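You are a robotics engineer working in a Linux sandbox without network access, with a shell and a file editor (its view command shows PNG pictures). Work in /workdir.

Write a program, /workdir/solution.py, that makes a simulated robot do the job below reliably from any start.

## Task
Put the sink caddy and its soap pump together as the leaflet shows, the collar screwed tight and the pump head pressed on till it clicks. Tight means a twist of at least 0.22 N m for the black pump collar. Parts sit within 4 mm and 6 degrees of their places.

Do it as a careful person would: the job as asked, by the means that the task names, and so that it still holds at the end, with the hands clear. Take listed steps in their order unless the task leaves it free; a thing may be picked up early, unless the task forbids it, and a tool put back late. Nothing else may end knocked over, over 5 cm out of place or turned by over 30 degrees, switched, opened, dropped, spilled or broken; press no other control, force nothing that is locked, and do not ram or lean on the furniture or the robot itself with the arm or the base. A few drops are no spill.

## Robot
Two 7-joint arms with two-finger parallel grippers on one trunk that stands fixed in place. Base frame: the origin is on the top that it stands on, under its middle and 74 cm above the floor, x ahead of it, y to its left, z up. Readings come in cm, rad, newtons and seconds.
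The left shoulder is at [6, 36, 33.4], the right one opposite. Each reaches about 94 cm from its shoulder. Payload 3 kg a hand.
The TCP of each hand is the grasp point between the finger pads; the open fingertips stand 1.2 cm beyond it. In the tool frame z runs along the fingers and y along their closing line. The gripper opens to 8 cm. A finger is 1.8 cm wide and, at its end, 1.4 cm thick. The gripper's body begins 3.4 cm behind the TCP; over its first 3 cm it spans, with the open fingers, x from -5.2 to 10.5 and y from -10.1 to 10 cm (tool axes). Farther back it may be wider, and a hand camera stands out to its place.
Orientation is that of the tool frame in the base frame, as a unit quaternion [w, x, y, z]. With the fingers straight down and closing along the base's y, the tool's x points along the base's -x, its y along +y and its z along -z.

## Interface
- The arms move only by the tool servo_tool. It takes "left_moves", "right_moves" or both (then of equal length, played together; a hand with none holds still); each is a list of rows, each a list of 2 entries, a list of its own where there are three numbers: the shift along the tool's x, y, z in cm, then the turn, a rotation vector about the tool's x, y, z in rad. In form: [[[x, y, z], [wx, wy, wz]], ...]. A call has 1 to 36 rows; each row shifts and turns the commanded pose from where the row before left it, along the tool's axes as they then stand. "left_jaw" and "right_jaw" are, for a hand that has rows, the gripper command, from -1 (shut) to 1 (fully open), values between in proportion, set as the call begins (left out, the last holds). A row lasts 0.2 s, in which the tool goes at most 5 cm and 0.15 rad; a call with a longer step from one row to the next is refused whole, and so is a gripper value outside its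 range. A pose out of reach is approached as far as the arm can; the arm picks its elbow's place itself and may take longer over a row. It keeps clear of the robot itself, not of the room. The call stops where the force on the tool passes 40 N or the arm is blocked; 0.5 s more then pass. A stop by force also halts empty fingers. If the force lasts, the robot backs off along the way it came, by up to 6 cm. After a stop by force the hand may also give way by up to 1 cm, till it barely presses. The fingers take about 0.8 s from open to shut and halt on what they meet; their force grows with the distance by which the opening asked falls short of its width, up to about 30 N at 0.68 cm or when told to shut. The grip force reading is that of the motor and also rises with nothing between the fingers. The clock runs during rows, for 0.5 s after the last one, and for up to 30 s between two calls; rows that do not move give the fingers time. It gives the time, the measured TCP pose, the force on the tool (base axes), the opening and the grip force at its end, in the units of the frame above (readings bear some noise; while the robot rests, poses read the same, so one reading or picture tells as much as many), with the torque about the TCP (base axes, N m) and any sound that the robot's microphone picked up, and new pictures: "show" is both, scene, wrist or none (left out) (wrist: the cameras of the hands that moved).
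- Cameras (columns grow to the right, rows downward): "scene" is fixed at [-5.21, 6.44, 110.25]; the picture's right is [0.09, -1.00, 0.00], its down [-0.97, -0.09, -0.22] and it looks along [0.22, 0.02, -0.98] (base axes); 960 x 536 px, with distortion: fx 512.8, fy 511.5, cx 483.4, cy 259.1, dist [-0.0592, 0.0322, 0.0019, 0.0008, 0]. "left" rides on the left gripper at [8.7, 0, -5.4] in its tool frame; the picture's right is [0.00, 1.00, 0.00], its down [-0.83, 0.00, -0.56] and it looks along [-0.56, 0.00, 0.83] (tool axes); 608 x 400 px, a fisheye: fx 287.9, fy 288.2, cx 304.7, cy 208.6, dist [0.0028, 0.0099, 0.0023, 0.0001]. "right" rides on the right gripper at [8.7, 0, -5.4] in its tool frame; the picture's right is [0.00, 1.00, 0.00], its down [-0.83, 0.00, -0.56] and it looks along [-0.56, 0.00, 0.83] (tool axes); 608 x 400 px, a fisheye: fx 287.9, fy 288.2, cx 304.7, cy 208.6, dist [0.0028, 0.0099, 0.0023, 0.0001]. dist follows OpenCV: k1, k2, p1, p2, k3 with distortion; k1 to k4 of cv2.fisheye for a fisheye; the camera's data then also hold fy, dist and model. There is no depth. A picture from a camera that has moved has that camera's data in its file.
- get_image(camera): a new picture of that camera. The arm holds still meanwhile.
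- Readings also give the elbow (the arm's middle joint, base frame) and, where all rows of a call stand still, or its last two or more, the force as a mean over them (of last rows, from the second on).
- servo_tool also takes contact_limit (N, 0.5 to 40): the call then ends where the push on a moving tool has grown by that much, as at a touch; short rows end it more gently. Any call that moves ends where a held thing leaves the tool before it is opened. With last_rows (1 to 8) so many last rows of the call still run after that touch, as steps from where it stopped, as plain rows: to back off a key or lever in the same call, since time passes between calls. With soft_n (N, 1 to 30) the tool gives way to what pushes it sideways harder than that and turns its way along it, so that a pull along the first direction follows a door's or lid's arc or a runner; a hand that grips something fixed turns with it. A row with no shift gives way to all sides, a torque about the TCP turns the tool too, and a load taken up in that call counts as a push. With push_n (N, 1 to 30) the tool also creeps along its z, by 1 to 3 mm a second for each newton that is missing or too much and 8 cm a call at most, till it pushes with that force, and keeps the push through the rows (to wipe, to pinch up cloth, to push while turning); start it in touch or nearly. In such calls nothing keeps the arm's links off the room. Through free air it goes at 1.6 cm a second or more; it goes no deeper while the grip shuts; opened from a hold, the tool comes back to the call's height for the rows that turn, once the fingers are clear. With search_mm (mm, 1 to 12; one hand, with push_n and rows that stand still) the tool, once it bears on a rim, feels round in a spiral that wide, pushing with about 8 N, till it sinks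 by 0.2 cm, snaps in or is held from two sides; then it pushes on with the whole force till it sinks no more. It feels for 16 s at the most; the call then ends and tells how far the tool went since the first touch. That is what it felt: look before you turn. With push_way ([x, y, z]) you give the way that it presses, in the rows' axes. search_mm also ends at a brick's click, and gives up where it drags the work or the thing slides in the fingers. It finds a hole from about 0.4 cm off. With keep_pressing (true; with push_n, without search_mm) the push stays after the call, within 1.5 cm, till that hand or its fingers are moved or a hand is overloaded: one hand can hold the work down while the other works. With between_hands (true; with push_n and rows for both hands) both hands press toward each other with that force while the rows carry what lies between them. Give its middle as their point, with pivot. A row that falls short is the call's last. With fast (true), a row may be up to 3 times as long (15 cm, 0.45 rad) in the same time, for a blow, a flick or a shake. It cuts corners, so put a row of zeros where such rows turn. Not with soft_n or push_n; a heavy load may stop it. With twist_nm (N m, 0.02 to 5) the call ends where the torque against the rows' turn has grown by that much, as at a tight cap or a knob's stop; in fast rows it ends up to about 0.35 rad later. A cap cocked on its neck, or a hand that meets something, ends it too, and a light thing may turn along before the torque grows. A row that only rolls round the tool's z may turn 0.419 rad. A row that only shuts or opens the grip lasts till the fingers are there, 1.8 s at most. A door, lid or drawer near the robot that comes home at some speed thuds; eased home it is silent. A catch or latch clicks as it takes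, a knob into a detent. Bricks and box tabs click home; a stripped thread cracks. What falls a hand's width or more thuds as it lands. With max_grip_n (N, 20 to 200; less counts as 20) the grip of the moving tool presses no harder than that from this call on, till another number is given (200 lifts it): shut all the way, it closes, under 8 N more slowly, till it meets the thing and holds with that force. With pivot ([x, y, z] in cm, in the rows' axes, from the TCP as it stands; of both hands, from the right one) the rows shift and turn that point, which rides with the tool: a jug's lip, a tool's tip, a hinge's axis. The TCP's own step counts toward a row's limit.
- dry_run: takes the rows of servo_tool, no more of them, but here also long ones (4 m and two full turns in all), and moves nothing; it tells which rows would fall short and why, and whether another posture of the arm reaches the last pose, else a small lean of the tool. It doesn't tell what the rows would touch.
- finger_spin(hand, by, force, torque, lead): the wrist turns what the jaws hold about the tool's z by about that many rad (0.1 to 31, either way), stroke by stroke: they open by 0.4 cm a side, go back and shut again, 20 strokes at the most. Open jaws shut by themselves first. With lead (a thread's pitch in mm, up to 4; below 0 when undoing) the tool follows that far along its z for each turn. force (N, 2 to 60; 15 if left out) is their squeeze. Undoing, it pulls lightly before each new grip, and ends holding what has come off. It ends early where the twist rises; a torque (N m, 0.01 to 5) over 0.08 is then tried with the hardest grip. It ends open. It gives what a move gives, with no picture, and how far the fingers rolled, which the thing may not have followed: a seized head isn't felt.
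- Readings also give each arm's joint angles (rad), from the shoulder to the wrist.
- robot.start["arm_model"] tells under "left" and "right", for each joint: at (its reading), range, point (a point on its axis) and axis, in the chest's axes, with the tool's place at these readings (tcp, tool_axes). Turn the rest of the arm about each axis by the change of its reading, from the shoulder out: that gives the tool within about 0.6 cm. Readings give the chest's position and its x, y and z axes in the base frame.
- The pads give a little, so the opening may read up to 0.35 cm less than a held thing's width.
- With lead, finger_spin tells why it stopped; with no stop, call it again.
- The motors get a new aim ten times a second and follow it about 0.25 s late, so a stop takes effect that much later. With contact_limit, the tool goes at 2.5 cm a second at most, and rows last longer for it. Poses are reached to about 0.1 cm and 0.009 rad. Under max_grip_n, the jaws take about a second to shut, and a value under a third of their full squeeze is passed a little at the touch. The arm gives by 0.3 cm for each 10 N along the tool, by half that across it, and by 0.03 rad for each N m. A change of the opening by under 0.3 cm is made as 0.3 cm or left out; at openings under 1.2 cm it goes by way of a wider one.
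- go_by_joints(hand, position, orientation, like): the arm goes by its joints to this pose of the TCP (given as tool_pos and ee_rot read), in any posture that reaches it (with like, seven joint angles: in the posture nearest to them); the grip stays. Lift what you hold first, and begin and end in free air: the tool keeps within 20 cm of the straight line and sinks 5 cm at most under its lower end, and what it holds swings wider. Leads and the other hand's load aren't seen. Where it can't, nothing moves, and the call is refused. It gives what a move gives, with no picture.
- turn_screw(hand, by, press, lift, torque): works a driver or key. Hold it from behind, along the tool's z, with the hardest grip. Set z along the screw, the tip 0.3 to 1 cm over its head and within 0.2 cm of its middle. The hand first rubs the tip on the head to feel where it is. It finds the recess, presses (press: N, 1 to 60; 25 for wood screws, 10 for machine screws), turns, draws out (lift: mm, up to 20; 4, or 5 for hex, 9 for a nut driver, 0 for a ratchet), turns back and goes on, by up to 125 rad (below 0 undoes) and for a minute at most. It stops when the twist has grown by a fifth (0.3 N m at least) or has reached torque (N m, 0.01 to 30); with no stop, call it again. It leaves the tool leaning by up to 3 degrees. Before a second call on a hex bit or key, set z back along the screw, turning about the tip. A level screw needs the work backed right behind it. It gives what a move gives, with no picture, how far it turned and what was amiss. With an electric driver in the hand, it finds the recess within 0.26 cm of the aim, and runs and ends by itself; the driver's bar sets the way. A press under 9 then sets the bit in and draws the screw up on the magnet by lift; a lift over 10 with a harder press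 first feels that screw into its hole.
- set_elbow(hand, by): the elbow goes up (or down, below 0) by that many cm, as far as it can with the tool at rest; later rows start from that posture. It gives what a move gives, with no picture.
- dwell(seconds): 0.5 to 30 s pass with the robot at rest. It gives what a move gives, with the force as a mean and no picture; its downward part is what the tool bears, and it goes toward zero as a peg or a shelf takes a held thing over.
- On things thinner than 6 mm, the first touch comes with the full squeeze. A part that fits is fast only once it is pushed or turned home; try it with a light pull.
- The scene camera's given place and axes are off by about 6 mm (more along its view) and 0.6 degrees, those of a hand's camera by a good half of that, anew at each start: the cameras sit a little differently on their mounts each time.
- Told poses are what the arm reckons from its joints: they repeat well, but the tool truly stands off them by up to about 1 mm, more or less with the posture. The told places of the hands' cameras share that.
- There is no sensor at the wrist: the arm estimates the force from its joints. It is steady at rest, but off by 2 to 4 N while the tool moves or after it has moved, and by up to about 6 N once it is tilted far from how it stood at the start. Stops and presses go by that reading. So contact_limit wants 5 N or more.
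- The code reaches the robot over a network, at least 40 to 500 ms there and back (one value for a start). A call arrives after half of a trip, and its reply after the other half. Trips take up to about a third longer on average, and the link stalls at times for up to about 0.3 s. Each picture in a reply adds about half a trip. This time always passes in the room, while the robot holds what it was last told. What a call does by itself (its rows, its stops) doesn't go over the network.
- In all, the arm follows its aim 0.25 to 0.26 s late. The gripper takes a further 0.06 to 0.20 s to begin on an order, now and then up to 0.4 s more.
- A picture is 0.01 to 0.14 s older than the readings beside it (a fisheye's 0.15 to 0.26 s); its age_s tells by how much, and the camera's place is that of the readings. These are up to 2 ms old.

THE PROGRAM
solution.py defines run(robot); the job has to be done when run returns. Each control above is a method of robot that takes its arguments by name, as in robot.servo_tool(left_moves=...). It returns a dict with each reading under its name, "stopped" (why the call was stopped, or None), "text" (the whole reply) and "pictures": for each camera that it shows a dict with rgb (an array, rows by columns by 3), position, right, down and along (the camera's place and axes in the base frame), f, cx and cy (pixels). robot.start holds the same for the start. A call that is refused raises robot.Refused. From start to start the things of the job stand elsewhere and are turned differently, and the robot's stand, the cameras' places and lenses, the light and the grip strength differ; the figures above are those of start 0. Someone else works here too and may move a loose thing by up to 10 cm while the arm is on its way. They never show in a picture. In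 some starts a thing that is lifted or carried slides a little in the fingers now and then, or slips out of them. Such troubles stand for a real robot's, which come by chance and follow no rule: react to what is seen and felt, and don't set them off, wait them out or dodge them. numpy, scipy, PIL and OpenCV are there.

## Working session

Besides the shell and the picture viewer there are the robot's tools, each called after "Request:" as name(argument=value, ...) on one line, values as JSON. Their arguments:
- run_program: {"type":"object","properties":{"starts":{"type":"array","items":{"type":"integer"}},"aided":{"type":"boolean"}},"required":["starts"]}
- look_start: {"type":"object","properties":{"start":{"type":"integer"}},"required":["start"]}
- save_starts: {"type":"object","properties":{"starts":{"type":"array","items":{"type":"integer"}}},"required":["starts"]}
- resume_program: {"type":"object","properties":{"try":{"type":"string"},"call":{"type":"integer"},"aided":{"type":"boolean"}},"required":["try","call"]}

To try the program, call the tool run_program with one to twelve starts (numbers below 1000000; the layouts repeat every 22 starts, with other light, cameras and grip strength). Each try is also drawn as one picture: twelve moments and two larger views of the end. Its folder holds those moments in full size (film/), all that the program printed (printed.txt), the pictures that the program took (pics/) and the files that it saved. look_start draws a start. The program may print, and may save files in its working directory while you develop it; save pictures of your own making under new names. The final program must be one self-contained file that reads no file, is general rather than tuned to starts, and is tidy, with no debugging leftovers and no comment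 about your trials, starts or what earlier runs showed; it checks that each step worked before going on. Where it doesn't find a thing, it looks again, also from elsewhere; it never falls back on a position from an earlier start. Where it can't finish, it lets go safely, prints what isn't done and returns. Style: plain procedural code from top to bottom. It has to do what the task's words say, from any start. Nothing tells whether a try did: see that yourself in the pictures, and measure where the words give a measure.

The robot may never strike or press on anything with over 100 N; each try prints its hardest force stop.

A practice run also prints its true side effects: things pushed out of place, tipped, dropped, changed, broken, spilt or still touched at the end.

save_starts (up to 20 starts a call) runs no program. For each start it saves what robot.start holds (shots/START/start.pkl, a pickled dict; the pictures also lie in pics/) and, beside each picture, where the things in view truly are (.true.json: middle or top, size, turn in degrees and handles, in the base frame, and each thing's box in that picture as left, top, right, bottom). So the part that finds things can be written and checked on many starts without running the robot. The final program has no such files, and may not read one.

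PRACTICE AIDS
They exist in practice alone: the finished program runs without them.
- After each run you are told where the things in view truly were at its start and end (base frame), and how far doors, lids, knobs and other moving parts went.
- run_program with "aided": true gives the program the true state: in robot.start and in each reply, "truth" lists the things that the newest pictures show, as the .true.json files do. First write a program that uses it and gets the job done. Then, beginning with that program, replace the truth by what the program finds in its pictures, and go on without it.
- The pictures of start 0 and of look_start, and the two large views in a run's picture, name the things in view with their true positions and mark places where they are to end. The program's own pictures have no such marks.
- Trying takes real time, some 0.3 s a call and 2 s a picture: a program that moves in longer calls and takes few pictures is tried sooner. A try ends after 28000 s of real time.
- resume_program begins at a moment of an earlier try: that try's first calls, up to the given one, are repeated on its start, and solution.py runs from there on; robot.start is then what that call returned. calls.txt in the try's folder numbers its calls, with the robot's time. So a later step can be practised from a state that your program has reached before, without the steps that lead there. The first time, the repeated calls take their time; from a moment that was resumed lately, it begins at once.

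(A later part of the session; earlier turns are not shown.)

```bash
cd /workdir; wc src/*; ls runs | tail -30; cat modes.json
```

```text
    75    227   1779 src/10_geometry.py
    83    715   4913 src/20_shapes.py
   106    885   7180 src/22_models.py
   119    808   6183 src/30_camera.py
   173   1229   9491 src/35_fit.py
   300   2046  16006 src/40_see.py
   214   1735  12450 src/50_arm.py
   222   1141   9740 src/60_motion.py
    88    586   4563 src/65_watch.py
   147   1118   7916 src/70_plan.py
   155    934   7345 src/75_stock.py
   214   1286  10959 src/80_handle.py
   122    906   6469 src/85_places.py
   222   1203  10773 src/90_steps.py
  2240  14819 115767 total
013_start7
013_start8
014_start7
015_start22
015_start25
015_start26
015_start28
015_start32
015_start33
015_start35
015_start37
015_start38
015_start40
015_start41
015_start43
016_start29
016_start33
016_start34
017_start22
017_start23
017_start27
017_start30
018_start44
018_start45
018_start46
018_start47
018_start52
018_start55
018_start60
018_start65
{"max":6,"44":"left","45":"right","46":"caddy","55":"caddy","52":"caddy","65":"caddy","47":"pump","60":"pump"}
```

```bash
cd /workdir; cat src/10_geometry* src/20_shapes* src/22_models*
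```

```text
from functools import cache
from types import SimpleNamespace as Record

import cv2
import numpy as np
from scipy.sparse.csgraph import dijkstra
from scipy.spatial import cKDTree
from scipy.spatial.distance import cdist
from scipy.spatial.transform import Rotation

HANDS = ('left', 'right')
OTHER = {'left': 'right', 'right': 'left'}
X, Y, Z = np.eye(3)
DEG = np.pi / 180
world = Record()


class Trouble(Exception):
    """A step did not work out."""


# ---------------------------------------------------------------- poses (4 x 4, cm and rad)

def unit(v):
    return v / (np.linalg.norm(v, axis=-1, keepdims=True) + 1e-12)


def shift(*xyz):
    pose = np.eye(4)
    pose[:3, 3] = np.ravel(xyz)
    return pose


def turn(vector):
    pose = np.eye(4)
    pose[:3, :3] = cv2.Rodrigues(np.asarray(vector, float))[0]
    return pose


def turn_about(point, vector):
    return shift(point) @ turn(vector) @ shift(-np.asarray(point, float))


def turn_of(pose):
    return Rotation.from_matrix(pose[..., :3, :3]).as_rotvec()


def angle_between(a, b):
    return np.arccos(np.clip(np.sum(unit(a) * unit(b), axis=-1), -1, 1))


def turn_between(a, b):
    """The shortest turn that takes direction a to direction b."""
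    return unit(np.cross(a, b)) * angle_between(a, b)


def inverse(pose):
    return np.linalg.inv(pose)


def moved(pose, points):
    return np.asarray(points, float) @ pose[:3, :3].T + pose[:3, 3]


def blend(a, b, part):
    pose = a @ turn(turn_of(inverse(a) @ b) * part)
    pose[:3, 3] = a[:3, 3] + (b[:3, 3] - a[:3, 3]) * part
    return pose


def fingers_down(yaw=0.0, pitch=0.0):
    """Tool axes; with no yaw the camera is on the robot's side, and pitch swings the fingers away from it."""
    return turn(Z * yaw) @ turn(Y * (np.pi - pitch))


# ---------------------------------------------------------------- shapes of the things

def pieces(length, step):
    return np.maximum(1, np.ceil(length / step)).astype(int)


def skin(rings, colour, step, closed=True):
    """A surface through rings of points: its triangles, and samples of its edges and faces."""
    rings = np.asarray(rings, float)
    rings, ahead = (rings, np.roll(rings, -1, axis=1)) if closed else (rings[:, :-1], rings[:, 1:])
    a, b, c, d = rings[:-1], ahead[:-1], ahead[1:], rings[1:]
    normal = unit(np.cross(c - a, d - b))
    start, end, one, two = (np.concatenate([u.reshape(-1, 3), v.reshape(-1, 3)]) for u, v in (
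        (a[1:], a), (b[1:], d), (normal[:-1], np.roll(normal, 1, axis=1)), (normal[1:], normal)))
    length = np.linalg.norm(end - start, axis=1)
    count = pieces(length, step) * ((length > 1e-6) & (angle_between(one, two) > DEG))
    edge = np.repeat(np.arange(len(count)), count)
    along = (np.arange(len(edge)) - np.repeat(np.cumsum(count) - count, count) + 0.5)[:, None]
    span = (end - start)[edge] / count[edge, None]
    faces = []
    for p, q, r, s, n in zip(*(v.reshape(-1, 3) for v in (a, b, c, d, normal))):
        across = pieces(max(np.linalg.norm(q - p), np.linalg.norm(r - s)), step * 1.5)
        up = pieces(np.linalg.norm(s - p), step * 1.5)
        u, v = (g.reshape(-1, 1) for g in np.meshgrid((np.arange(across) + 0.5) / across, (np.arange(up) + 0.5) / up))
        spot = (p + (q - p) * u) * (1 - v) + (s + (r - s) * u) * v
        area = np.linalg.norm(np.cross(r - p, s - q)) / 2 / len(spot)
        faces.append(np.hstack([spot, np.tile([*n, area, COLOURS.index(colour)], (len(spot), 1))]))
    triangles = np.concatenate([np.stack(t, axis=2).reshape(-1, 3, 3) for t in ((a, b, c), (a, c, d))])
    size = np.linalg.norm(np.cross(triangles[:, 1] - triangles[:, 0], triangles[:, 2] - triangles[:, 0]), axis=1)
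    return Record(triangles=triangles[size > 1e-8], faces=np.concatenate(faces),
                  edges=np.stack([start[edge] + span * along, span, one[edge], two[edge]], axis=1))


def lathe(profile, colour, step, at=np.eye(4)):
    """A round body from (radius, height) pairs that run out, up and in again."""
    sides = 32 if step < 0.35 else 16
    angle = (np.arange(sides) + 0.5) * 2 * np.pi / sides
    rings = [np.stack([r * np.cos(angle), r * np.sin(angle), np.full(sides, z)], axis=1) for r, z in profile]
    return skin(moved(at, rings), colour, step)


def prism(levels, colour, step, at=np.eye(4)):
    """A body from (half length, half width, corner radius, height) levels."""
    rings = []
    for x, y, r, z in levels:
        arc = np.linspace(0, np.pi / 2, 4) if any(level[2] for level in levels) else [0.0]
        rings.append([[sx * (x - r) + r * np.cos(k * np.pi / 2 + t), sy * (y - r) + r * np.sin(k * np.pi / 2 + t), z]
                      for k, (sx, sy) in enumerate(((1, 1), (-1, 1), (-1, -1), (1, -1))) for t in arc])
    return skin(moved(at, rings), colour, step)


def block(x, y, low, high, colour, step, at=np.eye(4)):
    return prism([(0, 0, 0, low), (x, y, 0, low), (x, y, 0, high), (0, 0, 0, high)], colour, step, at)


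def pebble(x, y, high, radius, colour, step):
    """A block with rounded edges."""
    arc = [(radius * (1 - np.sin(a)), radius * (1 - np.cos(a))) for a in np.linspace(0.02, np.pi / 2, 4)]
    levels = [(inset, rise) for inset, rise in arc] + [(inset, high - rise) for inset, rise in arc[::-1]]
    return prism([(0, 0, 0, 0)] + [(x - inset, y - inset, radius - inset, z) for inset, z in levels] + [(0, 0, 0, high)], colour, step)


def lid(x, y, z, holes, colour, step):
    """A level face, without edges, that leaves out the holes (middle x, middle y, half length, half width)."""
    cuts = [np.unique([-half, half] + [hole[k] + side * hole[k + 2] for hole in holes for side in (-1, 1)]) for k, half in enumerate((x, y))]
    strips = []
    for near, far in zip(cuts[1], cuts[1][1:]):
        ends = sorted([-x, x] + [hole[0] + side * hole[2] for hole in holes for side in (-1, 1) if abs((near + far) / 2 - hole[1]) < hole[3]])
        strips += [skin([[[a, near, z], [b, near, z]], [[a, far, z], [b, far, z]]], colour, step, False) for a, b in zip(ends[::2], ends[1::2])]
    return strips


def joined(*parts):
    shape = Record(**{key: np.concatenate([getattr(p, key) for p in parts]) for key in ('triangles', 'faces', 'edges')})
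    shape.sharp = angle_between(shape.edges[:, 2], shape.edges[:, 3]) > 40 * DEG
    points = np.concatenate([shape.triangles.reshape(-1, 3), shape.edges[:, 0], shape.faces[:, :3]])
    shape.cloud = points[np.unique(np.round(points / 0.25), axis=0, return_index=True)[1]]
    shape.middle = (points.min(axis=0) + points.max(axis=0)) / 2
    shape.weight = np.average(shape.faces[:, :3], axis=0, weights=shape.faces[:, 6])
    shape.radius = np.linalg.norm(points - shape.middle, axis=1).max()
    return shape


COLOURS = ('pale', 'blue', 'green', 'orange', 'wood', 'gold', 'red', 'black', 'steel', 'glint', 'stone')
BOARD_TOP, BASE_TOP = 0.8, 2.4
D = dict(yr0=0.9, yr2=1.09, yz2=11.625, qi=0.604, qr=0.692, q0=0.052, q1=2.115, kh2=2.179, kr2=1.612, hh2=2.123, hr2=1.105,
         hz1=1.752, hl1=4.357, hz3=1.594, ow=0.692, oh=12.949, rr0=0.28, rz=0.35, rt=20.141, gw=2.796, gl=4.009, gh=1.314, sy=3.627,
         w0=2.196, w6=1.9, wz6=4.0, w7=1.603, wz7=5.521, ew=1.902, el=3.11, eh=2.574, er=0.379, Px=13.734, Py=11.434, ax=8.531,
         ay=-7.186, ar=0.765, ax1=1.003, ay1=-6.967, ar1=1.138, az1=1.511, ax2=-2.984, ay2=-0.473, ar2=1.131, az2=1.568, ax3=-2.964, ay3=6.2,
         ar3=0.75, az3=2.098, tx=1.68, ty=5.492, tcx=9.457, tcy=3.02, vx=0.385, vy=1.371, vz=2.813, vcy=-8.053, vx1=4.955, vx2=-7.066,
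         by=9.802, bx=-1.413, bh=2.885, bz=0.731, gx=-1.815, gy=0.777, ghx=2.924, ghy=4.126, gz=1.877, cx=-1.804, cy=-8.819, cr=2.895,
         cz=0.974, sx=3.813, sy1=4.507, sy2=-11.521, sh=0.73, sz=0.333, Bx=5.679, By=14.0, Bz=2.4, bw=2.805, bt=10.005, bc=0.494,
         nr=1.472, ni=1.131, nz=11.578, tr=0.365, tz=6.535, yr=1.09, fz0=10.55, fz1=10.824, fr=1.5, yi=0.744, yz=11.774, pr=0.718,
         pz=0.894, ps=0.455, ph=4.281, kr=1.896, kh=2.783, ki=0.5, hr=1.311, hh=2.333, hsr=0.348, hz=1.72, hl=4.02, hl2=4.704,
         hz2=1.12, oz=11.607, orr=0.567, rr=0.49, rl=18.524, rk=0.849, ur=2.833, ui=2.467, uh=3.992, uf=0.383, sw=0.396, sp=0.586,
         w1=2.133, wz1=2.824, w2=2.333, wz2=3.674, w3=1.313, wz3=4.491, w4=1.674, wz4=6.502, w5=1.315, wz5=7.112)


def make_shape(name, step):
    """The thing's shape, sampled about every step cm; it stands on z = 0."""
    d = Record(**D)
    if name == 'base':
        holes = [(d.bx, d.by, d.bh, d.bh, d.bz), (d.gx, d.gy, d.ghx, d.ghy, d.gz),
                 (d.sx, d.sy1, d.sh, d.sh, d.sz), (d.sx, d.sy2, d.sh, d.sh, d.sz)]
        hollows = [prism([(x + 0.01, y + 0.01, 0, d.Bz), (x, y, 0, d.Bz), (x, y, 0, floor), (0, 0, 0, floor)], 'green', step, shift(cx, cy, 0))
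                   for cx, cy, x, y, floor in holes]
        return joined(prism([(0, 0, 0, 0), (d.Bx, d.By, 0, 0), (d.Bx, d.By, 0, d.Bz), (d.Bx - 0.01, d.By - 0.01, 0, d.Bz)], 'green', step),
                      lathe([(d.cr * 1.42, d.Bz), (d.cr, d.Bz), (d.cr, d.cz), (0, d.cz)], 'green', step, shift(d.cx, d.cy, 0)), *hollows,
                      *lid(d.Bx, d.By, d.Bz, holes + [(d.cx, d.cy, d.cr, d.cr)], 'green', step))
    if name == 'bottle':
        return joined(pebble(d.bw, d.bw, d.bt, d.bc, 'pale', step),
                      lathe([(d.nr, d.bt), (d.nr, d.nz), (d.ni, d.nz), (d.ni, d.bt)], 'pale', step))
    if name == 'barrel':
        return joined(lathe([(0, 0), (d.tr, 0), (d.tr, d.tz), (d.yr0, d.tz), (d.yr, d.tz + 0.2), (d.yr, d.fz0), (d.fr, d.fz0), (d.fr, d.fz1), (d.yr2, d.fz1),
                             (d.yr2, d.yz), (d.yi + 0.1, d.yz), (d.yi, d.yz2), (d.yi, 7)], 'pale', step))
    if name == 'ball':
        radius, rings = (0.68, 13) if step < 0.35 else (0.64, 7)
        return joined(lathe([(radius * np.sin(a), 0.7 - radius * np.cos(a)) for a in np.linspace(0, np.pi, rings)], 'glint', step))
    if name == 'spring':
        return joined(lathe([(d.qi, 0.1), (d.qr, d.q0), (d.qr, d.q1), (d.qi, d.q1), (d.qi, 0.1)], 'gold', step))
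    if name == 'plunger':
        return joined(lathe([(0, 0), (d.pr, 0), (d.pr, d.pz), (0, d.pz)], 'red', step),
                      lathe([(d.ps, d.pz), (d.ps, d.ph), (0, d.ph)], 'steel', step))
    if name == 'collar':
        return joined(lathe([(1.5, 2), (1.5, 0), (d.kr, 0), (d.kr, d.kh2), (d.kr2, d.kh), (d.ki, d.kh), (d.ki, 2)], 'black', step))
    if name == 'head':
        return joined(lathe([(0, 0), (d.hr, 0), (d.hr, d.hh2), (d.hr2, d.hh), (0, d.hh)], 'steel', step),
                      pipe([[-d.hr, 0, d.hz], [-d.hl, 0, d.hz1], [-d.hl1, 0, d.hz3], [-d.hl2, 0, d.hz2]], d.hsr, 'steel', step))
    if name == 'post':
        return joined(block(d.ow, d.ow, 0, d.oh, 'wood', step),
                      lathe([(0.69, 0.71), (d.orr, 0.71), (d.orr, -0.71), (0.69, -0.71)], 'wood', step, shift(0, 0, d.oz) @ turn(X * np.pi / 2)))
    if name == 'rail':
        return joined(lathe([(0, 0), (d.rr0, 0), (d.rr, d.rz), (d.rr, d.rl)], 'steel', step),
                      lathe([(0, d.rl), (d.rk, d.rl), (d.rk, d.rt - 0.15), (d.rk - 0.15, d.rt), (0, d.rt)], 'black', step))
    if name == 'cup':
        return joined(lathe([(0, 0), (d.ur, 0), (d.ur, d.uh), (d.ui, d.uh), (d.ui, d.uf), (0, d.uf)], 'orange', step))
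    if name == 'grid':
        return joined(block(d.gw, d.gl, 0, d.sp, 'wood', step),
                      *[block(d.gw, d.sw, d.sp, d.gh, 'wood', step, shift(0, y, 0)) for y in np.linspace(-d.sy, d.sy, 5)])
    if name == 'brush':
        return joined(lathe([(0, 0), (d.w0, 0), (d.w1, d.wz1), (d.w2, d.wz1), (d.w2, d.wz2), (d.w6, d.wz6), (d.w3, d.wz3), (d.w7, d.wz7), (d.w4, d.wz4), (d.w5, d.wz5), (0, d.wz5)], 'wood', step))
    if name == 'stone':
        return joined(pebble(d.ew, d.el, d.eh, d.er, 'stone', step))
    if name in ('pump board', 'caddy board'):
        plate = block(d.Px, d.Py, 0, BOARD_TOP, 'blue', step)
        plate.triangles = plate.triangles[:0]
    if name == 'pump board':
        return joined(plate, *[lathe([(r, BOARD_TOP), (r, z), (r - 0.3, z), (r - 0.3, BOARD_TOP)], 'blue', step, shift(x, y, 0))
                               for x, y, r, z in ((d.ax, d.ay, d.ar, 5), (d.ax1, d.ay1, d.ar1, d.az1), (d.ax2, d.ay2, d.ar2, d.az2), (d.ax3, d.ay3, d.ar3, d.az3))])
    if name == 'caddy board':
        return joined(plate, block(d.tx, d.ty, BOARD_TOP, 2.8, 'blue', step, shift(d.tcx, d.tcy, 0)),
                      *[block(d.vx, d.vy, BOARD_TOP, d.vz, 'blue', step, shift(x, d.vcy, 0)) for x in (d.vx1, d.vx2)])
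    if name == 'leaflet':
        sides = [skin([[[0, y, 0], [19.2, y, 0]], [[19.1, y, 26], [19.2, y, 26]]], 'pale', step, False) for y in (-20.5, 20.5)]
        sheet = joined(block(0.2, 21, 0, 32.7, 'pale', step, turn(Y * 0.63)))
        return variant(sheet, cloud=joined(sheet, *sides).cloud)


def pipe(path, radius, colour, step):
    """A round bar along a path in the x-z plane, closed at its end."""
    angle = (np.arange(16 if step < 0.35 else 8) + 0.5)[:, None] * np.pi / (8 if step < 0.35 else 4)
    rings = [point + radius * (np.cos(angle) * Y + np.sin(angle) * np.cross(way, Y))
             for point, way in zip(np.array(path), unit(np.gradient(path, axis=0)))]
    return skin(rings + [rings[0] * 0 + path[-1]], colour, step)


def variant(thing, **changes):
    return Record(**{**vars(thing), **changes})


def pose_of(thing):
    return thing.pose if thing.hand is None else tool_now(thing.hand) @ thing.pose


def middle_of(thing):
    return moved(pose_of(thing), thing.shape.middle)


def make_thing(name, pose):
    kind = name.rstrip(' 12')
    if kind not in SHAPES:
        fine, rough = (0.5, 1.5) if kind in ('pump board', 'caddy board', 'leaflet') else (0.25, 0.6)
        SHAPES[kind] = make_shape(kind, fine), make_shape(kind, rough)
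    return Record(name=name, kind=kind, shape=SHAPES[kind][0], rough=SHAPES[kind][1], pose=pose, hand=None, belief=0.0)


SHAPES = {}
```

```bash
cd /workdir; cat src/30_camera* src/35_fit*
```

```text
# ---------------------------------------------------------------- cameras

def told_camera(picture):
    pose = shift(picture['position'])
    pose[:3, :3] = Rotation.from_matrix(np.stack([picture[k] for k in ('right', 'down', 'along')], axis=1)).as_matrix()
    return pose


def make_view(picture, hand=None):
    """A picture with its lens, its edges, and how both arms stood when it was taken."""
    view = Record(image=picture['rgb'], hand=hand, told=told_camera(picture), nudge=np.eye(4),
                  fisheye=picture.get('model') == 'fisheye', dist=np.asarray(picture['dist'], float),
                  focal=np.array([picture['f'], picture['fy']]), centre=np.array([picture['cx'], picture['cy']]),
                  tools={h: tool_now(h) for h in HANDS}, boxes={h: hand_boxes(gap_now(h)) for h in HANDS},
                  balls={h: ball_places(h, joints_now(h))[0] for h in HANDS})
    if hand:
        view.tools[hand] = view.told @ inverse(world.lenses[hand])
    smooth = cv2.GaussianBlur(view.image.astype(np.float32), (0, 0), 0.7)
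    bands = smooth @ np.float32([[0.3, 0.9, 0.45], [0.5, -0.9, 0.45], [0.2, 0, -0.9]])
    light = cv2.GaussianBlur(bands[..., 0], (0, 0), 2.5)[..., None] * 0.6 + 0.25 * np.percentile(bands[..., 0], 90)
    du, dv = (cv2.Scharr(bands, -1, k, 1 - k) / 32 / light for k in (1, 0))
    view.slopes = np.stack([(du * du).sum(axis=2), (du * dv).sum(axis=2), (dv * dv).sum(axis=2)], axis=2)
    view.grain = max(0.004, np.sqrt(np.percentile((view.slopes[..., 0] + view.slopes[..., 2])[40:-40, 80:-80], 35)))
    few = smooth[::4, ::4].reshape(-1, 3)
    few = few[np.argsort(few.sum(axis=1))]
    view.white = np.median(few[int(0.78 * len(few)):int(0.96 * len(few))], axis=0) + 1
    world.whites[hand] = (world.whites[hand] + [view.white / view.white[1]])[:9]
    return view


def camera_pose(view):
    if view.hand is None:
        return view.told
    return view.tools[view.hand] @ view.nudge @ world.mounts[view.hand] @ world.lenses[view.hand]


def pixels(view, local):
    """Where points given in the camera's own axes fall in its picture."""
    x, y, z = local[..., 0], local[..., 1], local[..., 2]
    k = view.dist.astype(local.dtype)
    if view.fisheye:
        off = np.hypot(x, y) + 1e-9
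        angle = np.arctan2(off, z)
        square = np.minimum(angle * angle, 2)
        scale = angle * (1 + square * (k[0] + square * (k[1] + square * (k[2] + square * k[3])))) / off
        u, v = x * scale, y * scale
    else:
        x, y = x / np.maximum(z, 1e-3), y / np.maximum(z, 1e-3)
        square = np.minimum(x * x + y * y, 3)
        scale = 1 + square * (k[0] + square * (k[1] + square * k[4]))
        u = x * scale + 2 * k[2] * x * y + k[3] * (square + 2 * x * x)
        v = y * scale + k[2] * (square + 2 * y * y) + 2 * k[3] * x * y
    return np.stack([u, v], axis=-1) * view.focal.astype(local.dtype) + view.centre.astype(local.dtype)


def project(view, points):
    return pixels(view, moved(inverse(camera_pose(view)), points))


def in_picture(view, spots, border=3):
    height, width = view.image.shape[:2]
    u, v = spots[..., 0], spots[..., 1]
    inside = (u > border) & (u < width - 1 - border) & (v > border) & (v < height - 1 - border)
    if view.fisheye:
        inside &= (u - view.centre[0]) ** 2 + (v - view.centre[1]) ** 2 < (view.focal[0] * 1.04) ** 2
    return inside


def ramp(values, zero, one):
    return np.clip((values - zero) / (one - zero), 0, 1)


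def blur(image, width):
    return cv2.GaussianBlur(image.astype(np.float32), (0, 0), width)


def glints(light, radius):
    """From 0 to 1, how near each pixel is to a spot that is brighter than all of a ring round it."""
    smooth = blur(light, radius / 8)
    ring = cv2.circle(np.zeros((2 * radius + 1,) * 2, np.uint8), (radius, radius), radius, 1)
    return cv2.dilate(ramp(smooth - cv2.dilate(smooth, ring), 0.03, 0.2), np.ones((2 * radius - 1,) * 2, np.uint8))


def colour_map(view, colour):
    """How well each pixel agrees with one of the things' colours, from 0 to 1."""
    white = np.median(world.whites[view.hand], axis=0) * view.white[1]
    red, green, blue = np.moveaxis(np.log(blur(view.image, 0.7) / white.astype(np.float32) + 0.03), -1, 0)
    warm, leafy, light = red - blue, green - (red + blue) / 2, (red + green + blue) / 3
    tint, hue = warm + 0.15 * np.minimum(light, 0), leafy / np.maximum(warm, 0.1)
    grey = ramp(warm, -0.42, -0.2) * ramp(tint, 0.4, 0.2) * ramp(np.abs(leafy - 0.2 * np.maximum(warm, 0)), 0.12, 0.06)
    return {'blue': lambda: ramp(warm, -0.2, -0.36),
            'green': lambda: ramp(leafy - 0.2 * warm, 0.04, 0.09) * ramp(np.abs(warm), 0.4, 0.25),
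            'red': lambda: ramp(leafy, -0.08, -0.2) * ramp(hue, -0.15, -0.3),
            'orange': lambda: ramp(tint, 0.15, 0.4) * ramp(hue, 0.11, 0.04) * ramp(hue, -0.35, -0.2),
            'wood': lambda: ramp(tint, 0.15, 0.33) * ramp(hue, 0, 0.06),
            'gold': lambda: ramp(tint, 0.12, 0.35) * ramp(hue, 0.08, 0.18),
            'black': lambda: ramp(light, -0.7, -1.4) * ramp(np.abs(warm - 0.08), 0.45, 0.28),
            'stone': lambda: grey * ramp(blur(np.abs(light - blur(light, 2)), 2), 0.02, 0.07),
            'glint': lambda: np.maximum(glints(light, 4), glints(light, 8)) * blur(grey, 1.5),
            'pale': lambda: grey * ramp(light, -2.2, -1.2),
            'steel': lambda: grey}[colour]()


def stroke_map(view):
    """The picture's sharp edges as arrows that point along twice the angle of their normals."""
    uu, uv, vv = np.moveaxis(view.slopes, -1, 0)
    strength = np.sqrt(uu + vv) / view.grain
    ridge = np.maximum(strength - blur(strength, 2) - 0.4, 0)
    return np.stack([uu - vv, 2 * uv], axis=2) * (ridge / (ridge + 1) / (uu + vv + 1e-12))[..., None]


def sample(image, spots):
    """The picture's values at places between its pixels."""
    flat = spots.reshape(-1, 2).astype(np.float32)
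    padded = np.pad(flat, ((0, 512 - len(flat) % 512), (0, 0))).reshape(-1, 512, 2)
    values = cv2.remap(image, padded, None, cv2.INTER_LINEAR, borderMode=cv2.BORDER_REPLICATE)
    return values.reshape(-1, *image.shape[2:])[:len(flat)].reshape(*spots.shape[:-1], *image.shape[2:])


# ---------------------------------------------------------------- fitting shapes to the edges in pictures

SWELL = 0.4


def parent_pose(thing, view):
    if thing.hand is None:
        return np.eye(4)
    return view.tools[thing.hand] @ (view.nudge if thing.hand == view.hand else np.eye(4))


def behind_triangles(points, eye, triangles):
    rays = (points - eye).astype(np.float32)
    a, b, c = np.swapaxes(triangles - eye, 0, 1).astype(np.float32)
    volume = np.sum(a * np.cross(b, c), axis=1)
    one, two, three = (rays @ (np.cross(p, q) * np.sign(volume)[:, None]).T for p, q in ((a, b), (b, c), (c, a)))
    return ((one > 0) & (two > 0) & (three > 0) & (one + two + three > np.abs(volume))).any(axis=1)


def behind_robot(points, eye, view):
    """Which points an arm or a hand hides from the eye."""
    hidden = np.zeros(len(points), bool)
    rays = points - eye
    ways = unit(rays)
    for hand in HANDS:
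        links = world.arms[hand].link < 7
        balls, radii = view.balls[hand][links] - eye, world.arms[hand].radius[links] - 0.5
        front = np.sqrt(np.maximum(np.sum(balls * balls, axis=1) - radii ** 2, 0.01))
        hidden |= ((ways @ balls.T > front) & (np.linalg.norm(rays, axis=1)[:, None] > front)).any(axis=1)
        middles, halves = view.boxes[hand]
        start = moved(inverse(view.tools[hand]), eye)
        way = rays @ view.tools[hand][:3, :3] + 1e-9
        front = np.sqrt(np.maximum(np.sum((middles - start) ** 2 - halves ** 2, axis=1), 0))
        ray, box = np.nonzero((unit(way) @ (middles - start).T > front) & (np.abs(start - middles) > halves + 0.5).any(axis=1))
        one, two = ((middles[box] + side * halves[box] - start) / way[ray] for side in (-1, 1))
        enter, leave = np.minimum(one, two).max(axis=1), np.maximum(one, two).min(axis=1)
        hidden[ray[(enter < leave) & (enter < 0.99) & (leave > 0)]] = True
    return hidden


def in_sight(points, view, things):
    """Which points are in the picture and not hidden by the robot or by these things."""
    eye = camera_pose(view)[:3, 3]
    ways = unit(points - eye)
    seen = in_picture(view, project(view, points)) & ~behind_robot(points, eye, view)
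    for thing in things:
        pose = parent_pose(thing, view) @ thing.pose
        middle = moved(pose, thing.shape.middle) - eye
        front = middle @ middle - thing.shape.radius ** 2
        near = seen & (ways @ middle > (np.sqrt(front) if front > 0 else -np.inf))
        if near.any():
            seen[near] = ~behind_triangles(points[near], eye, moved(pose, thing.rough.triangles))
    return seen


def with_neighbours(things):
    names = [thing.name for thing in things]
    return list(things) + [t for t in world.things.values() if t.name not in names]


def outline(thing, view, things):
    """The thing's edge samples that the view should show: place, stretch and, on its rim, the way out (in its own axes)."""
    pose = parent_pose(thing, view) @ thing.pose
    place, span, one, two = np.swapaxes(thing.shape.edges, 0, 1)
    toward = unit(moved(inverse(pose), camera_pose(view)[:3, 3]) - place)
    first, second = np.sum(one * toward, axis=1) > 0, np.sum(two * toward, axis=1) > 0
    keep = np.flatnonzero((first != second) | (thing.shape.sharp & first & second))
    lifted = place[keep] + 0.12 * toward[keep] + 0.05 * unit(one + two)[keep]
    keep = keep[in_sight(moved(pose, lifted), view, things)] if len(keep) else keep
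    return place[keep], span[keep], ((one + two) * (first != second)[:, None])[keep]


def edge_strength(view, spots, normals):
    """How strongly the picture changes along the normals (and not across them), in grains."""
    uu, uv, vv = np.moveaxis(sample(view.slopes, spots), -1, 0)
    u, v = normals[..., 0], normals[..., 1]
    along = np.maximum(u * u * uu + 2 * u * v * uv + v * v * vv, 0)
    return np.sqrt(along) / view.grain, np.sqrt(np.maximum(uu + vv - along, 0)) / view.grain


def find_edges(thing, view, samples, reach):
    """For each edge sample, the nearest clear edge of the picture within reach pixels."""
    pose = parent_pose(thing, view) @ thing.pose
    points = moved(pose, samples[0])
    spots = project(view, points)
    stretch = project(view, moved(pose, samples[0] + samples[1] * 0.1)) - spots
    normals = unit(stretch) @ [[0, 1], [-1, 0]]
    offsets = np.arange(-np.ceil(reach) - 1, np.ceil(reach) + 1.1)
    strength, across = edge_strength(view, spots[:, None] + normals[:, None] * offsets[:, None], normals[:, None])
    low, here, high = strength[:, :-2], strength[:, 1:-1], strength[:, 2:]
    place = offsets[1:-1] + np.clip((low - high) / (2 * np.minimum(low + high - 2 * here, -1e-6)), -0.5, 0.5)
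    clear = np.maximum(here - 1.5 * across[:, 1:-1] - 1, 0) * ((here > low) & (here >= high))
    clear = clear / (clear + 2.5)
    best = (clear * np.exp(-0.5 * (place / (0.7 * reach)) ** 2)).argmax(axis=1)
    rows = np.arange(len(best))
    return Record(points=points, spots=spots, normals=normals, offset=place[rows, best], clear=clear[rows, best],
                  length=np.minimum(np.linalg.norm(stretch, axis=1) * 10, 8))


def loosen(owners, key, pivot, spread):
    """Let these owners' poses move as one in a fit: about the pivot, by about spread (3 shifts, 3 turns) in their parent's axes."""
    return Record(owners=owners, key=key, pivot=pivot, change=np.eye(4), weight=1 / np.asarray(spread, float) ** 2)


def loosen_thing(thing, spread):
    return loosen([thing], 'pose', np.zeros(3) if thing.hand else moved(thing.pose, thing.shape.middle), spread)


def edge_rates(thing, view, found, loose):
    """By how many pixels each loose part's shifts and turns would move the found edge samples across their edges."""
    slope = np.stack([np.sum((project(view, found.points + 0.01 * axis) - found.spots) * found.normals, axis=1)
                      for axis in np.eye(3)], axis=1) / 0.01
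    rates = np.zeros((len(slope), len(loose), 6))
    for k, part in enumerate(loose):
        if any(owner is thing for owner in part.owners):
            parent, sign = parent_pose(thing, view), 1
        elif (part.owners[0] is view and thing.hand != view.hand) or (part.owners[0] is world.mounts and part.key == view.hand):
            parent, sign = view.tools[view.hand], -1
        else:
            continue
        lever = np.cross(found.points - moved(parent @ part.change, part.pivot), slope)
        rates[:, k] = sign * np.hstack([slope @ parent[:3, :3], lever @ parent[:3, :3]])
    return rates.reshape(len(slope), -1), slope


def adjust(things, views, loose, reaches=(6, 4, 2.5, 1.5), focus=None):
    """Move what is loose (things, views' nudges, cameras' mounts) till the things' outlines lie on the pictures' edges.

    Blur makes a thing look a little thicker or thinner than it is, so each may also swell a little in each view."""
    size = 6 * len(loose)
    blockers = with_neighbours(things)
    for reach in reaches:
        sights = [(thing, view, outline(thing, view, blockers)) for thing in things for view in views]
        sights = [sight for sight in sights if len(sight[2][0])]
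        matrix = np.diag(np.concatenate([part.weight for part in loose] + [np.full(len(sights), 1 / SWELL ** 2)]))
        for _ in range(2 if sights else 0):
            gone = [[*(moved(part.change, part.pivot) - part.pivot), *turn_of(part.change)] for part in loose]
            pull = -matrix[:, :size] @ np.ravel(gone)
            rates, offsets, weights = [], [], []
            for k, (thing, view, samples) in enumerate(sights):
                found = find_edges(thing, view, samples, reach)
                rate, slope = edge_rates(thing, view, found, loose)
                outward = np.sum(slope @ (parent_pose(thing, view) @ thing.pose)[:3, :3] * samples[2], axis=1)
                rates.append(np.hstack([rate, np.sign(outward)[:, None] * (np.arange(len(sights)) == k)]))
                offsets.append(found.offset)
                away = 0 if focus is None else np.linalg.norm(found.points - focus, axis=1) / 5
                weights.append(found.clear * found.length / 4 / (1 + away ** 4))
            rates, offsets, weights = np.vstack(rates), np.concatenate(offsets), np.concatenate(weights)
            step = np.zeros(len(matrix))
            for _ in range(5):
                trust = weights / (1 + ((offsets - rates @ step) / (0.4 * reach)) ** 2) ** 2 / (0.5 + 0.25 * reach) ** 2
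                step = np.linalg.solve(matrix + (rates.T * trust) @ rates, pull + (rates.T * trust) @ offsets)
            for part, row in zip(loose, step[:size].reshape(-1, 6)):
                change = shift(row[:3]) @ turn_about(moved(part.change, part.pivot), row[3:])
                part.change = change @ part.change
                for owner in part.owners:
                    slot = owner if owner is world.mounts else vars(owner)
                    slot[part.key] = change @ slot[part.key]


def edge_support(thing, views, things=()):
    """The share of the thing's outline that the pictures bear out, and that outline's length in pixels."""
    blockers = with_neighbours([thing, *things])
    good = length = 0.0
    for view in views:
        samples = outline(thing, view, blockers)
        if len(samples[0]):
            found = find_edges(thing, view, samples, 2)
            good += np.sum(found.length * np.minimum(found.clear * 2, 1) * np.exp(-0.5 * (found.offset / 1.1) ** 2))
            length += found.length.sum()
    return good / (length + 5), length
```

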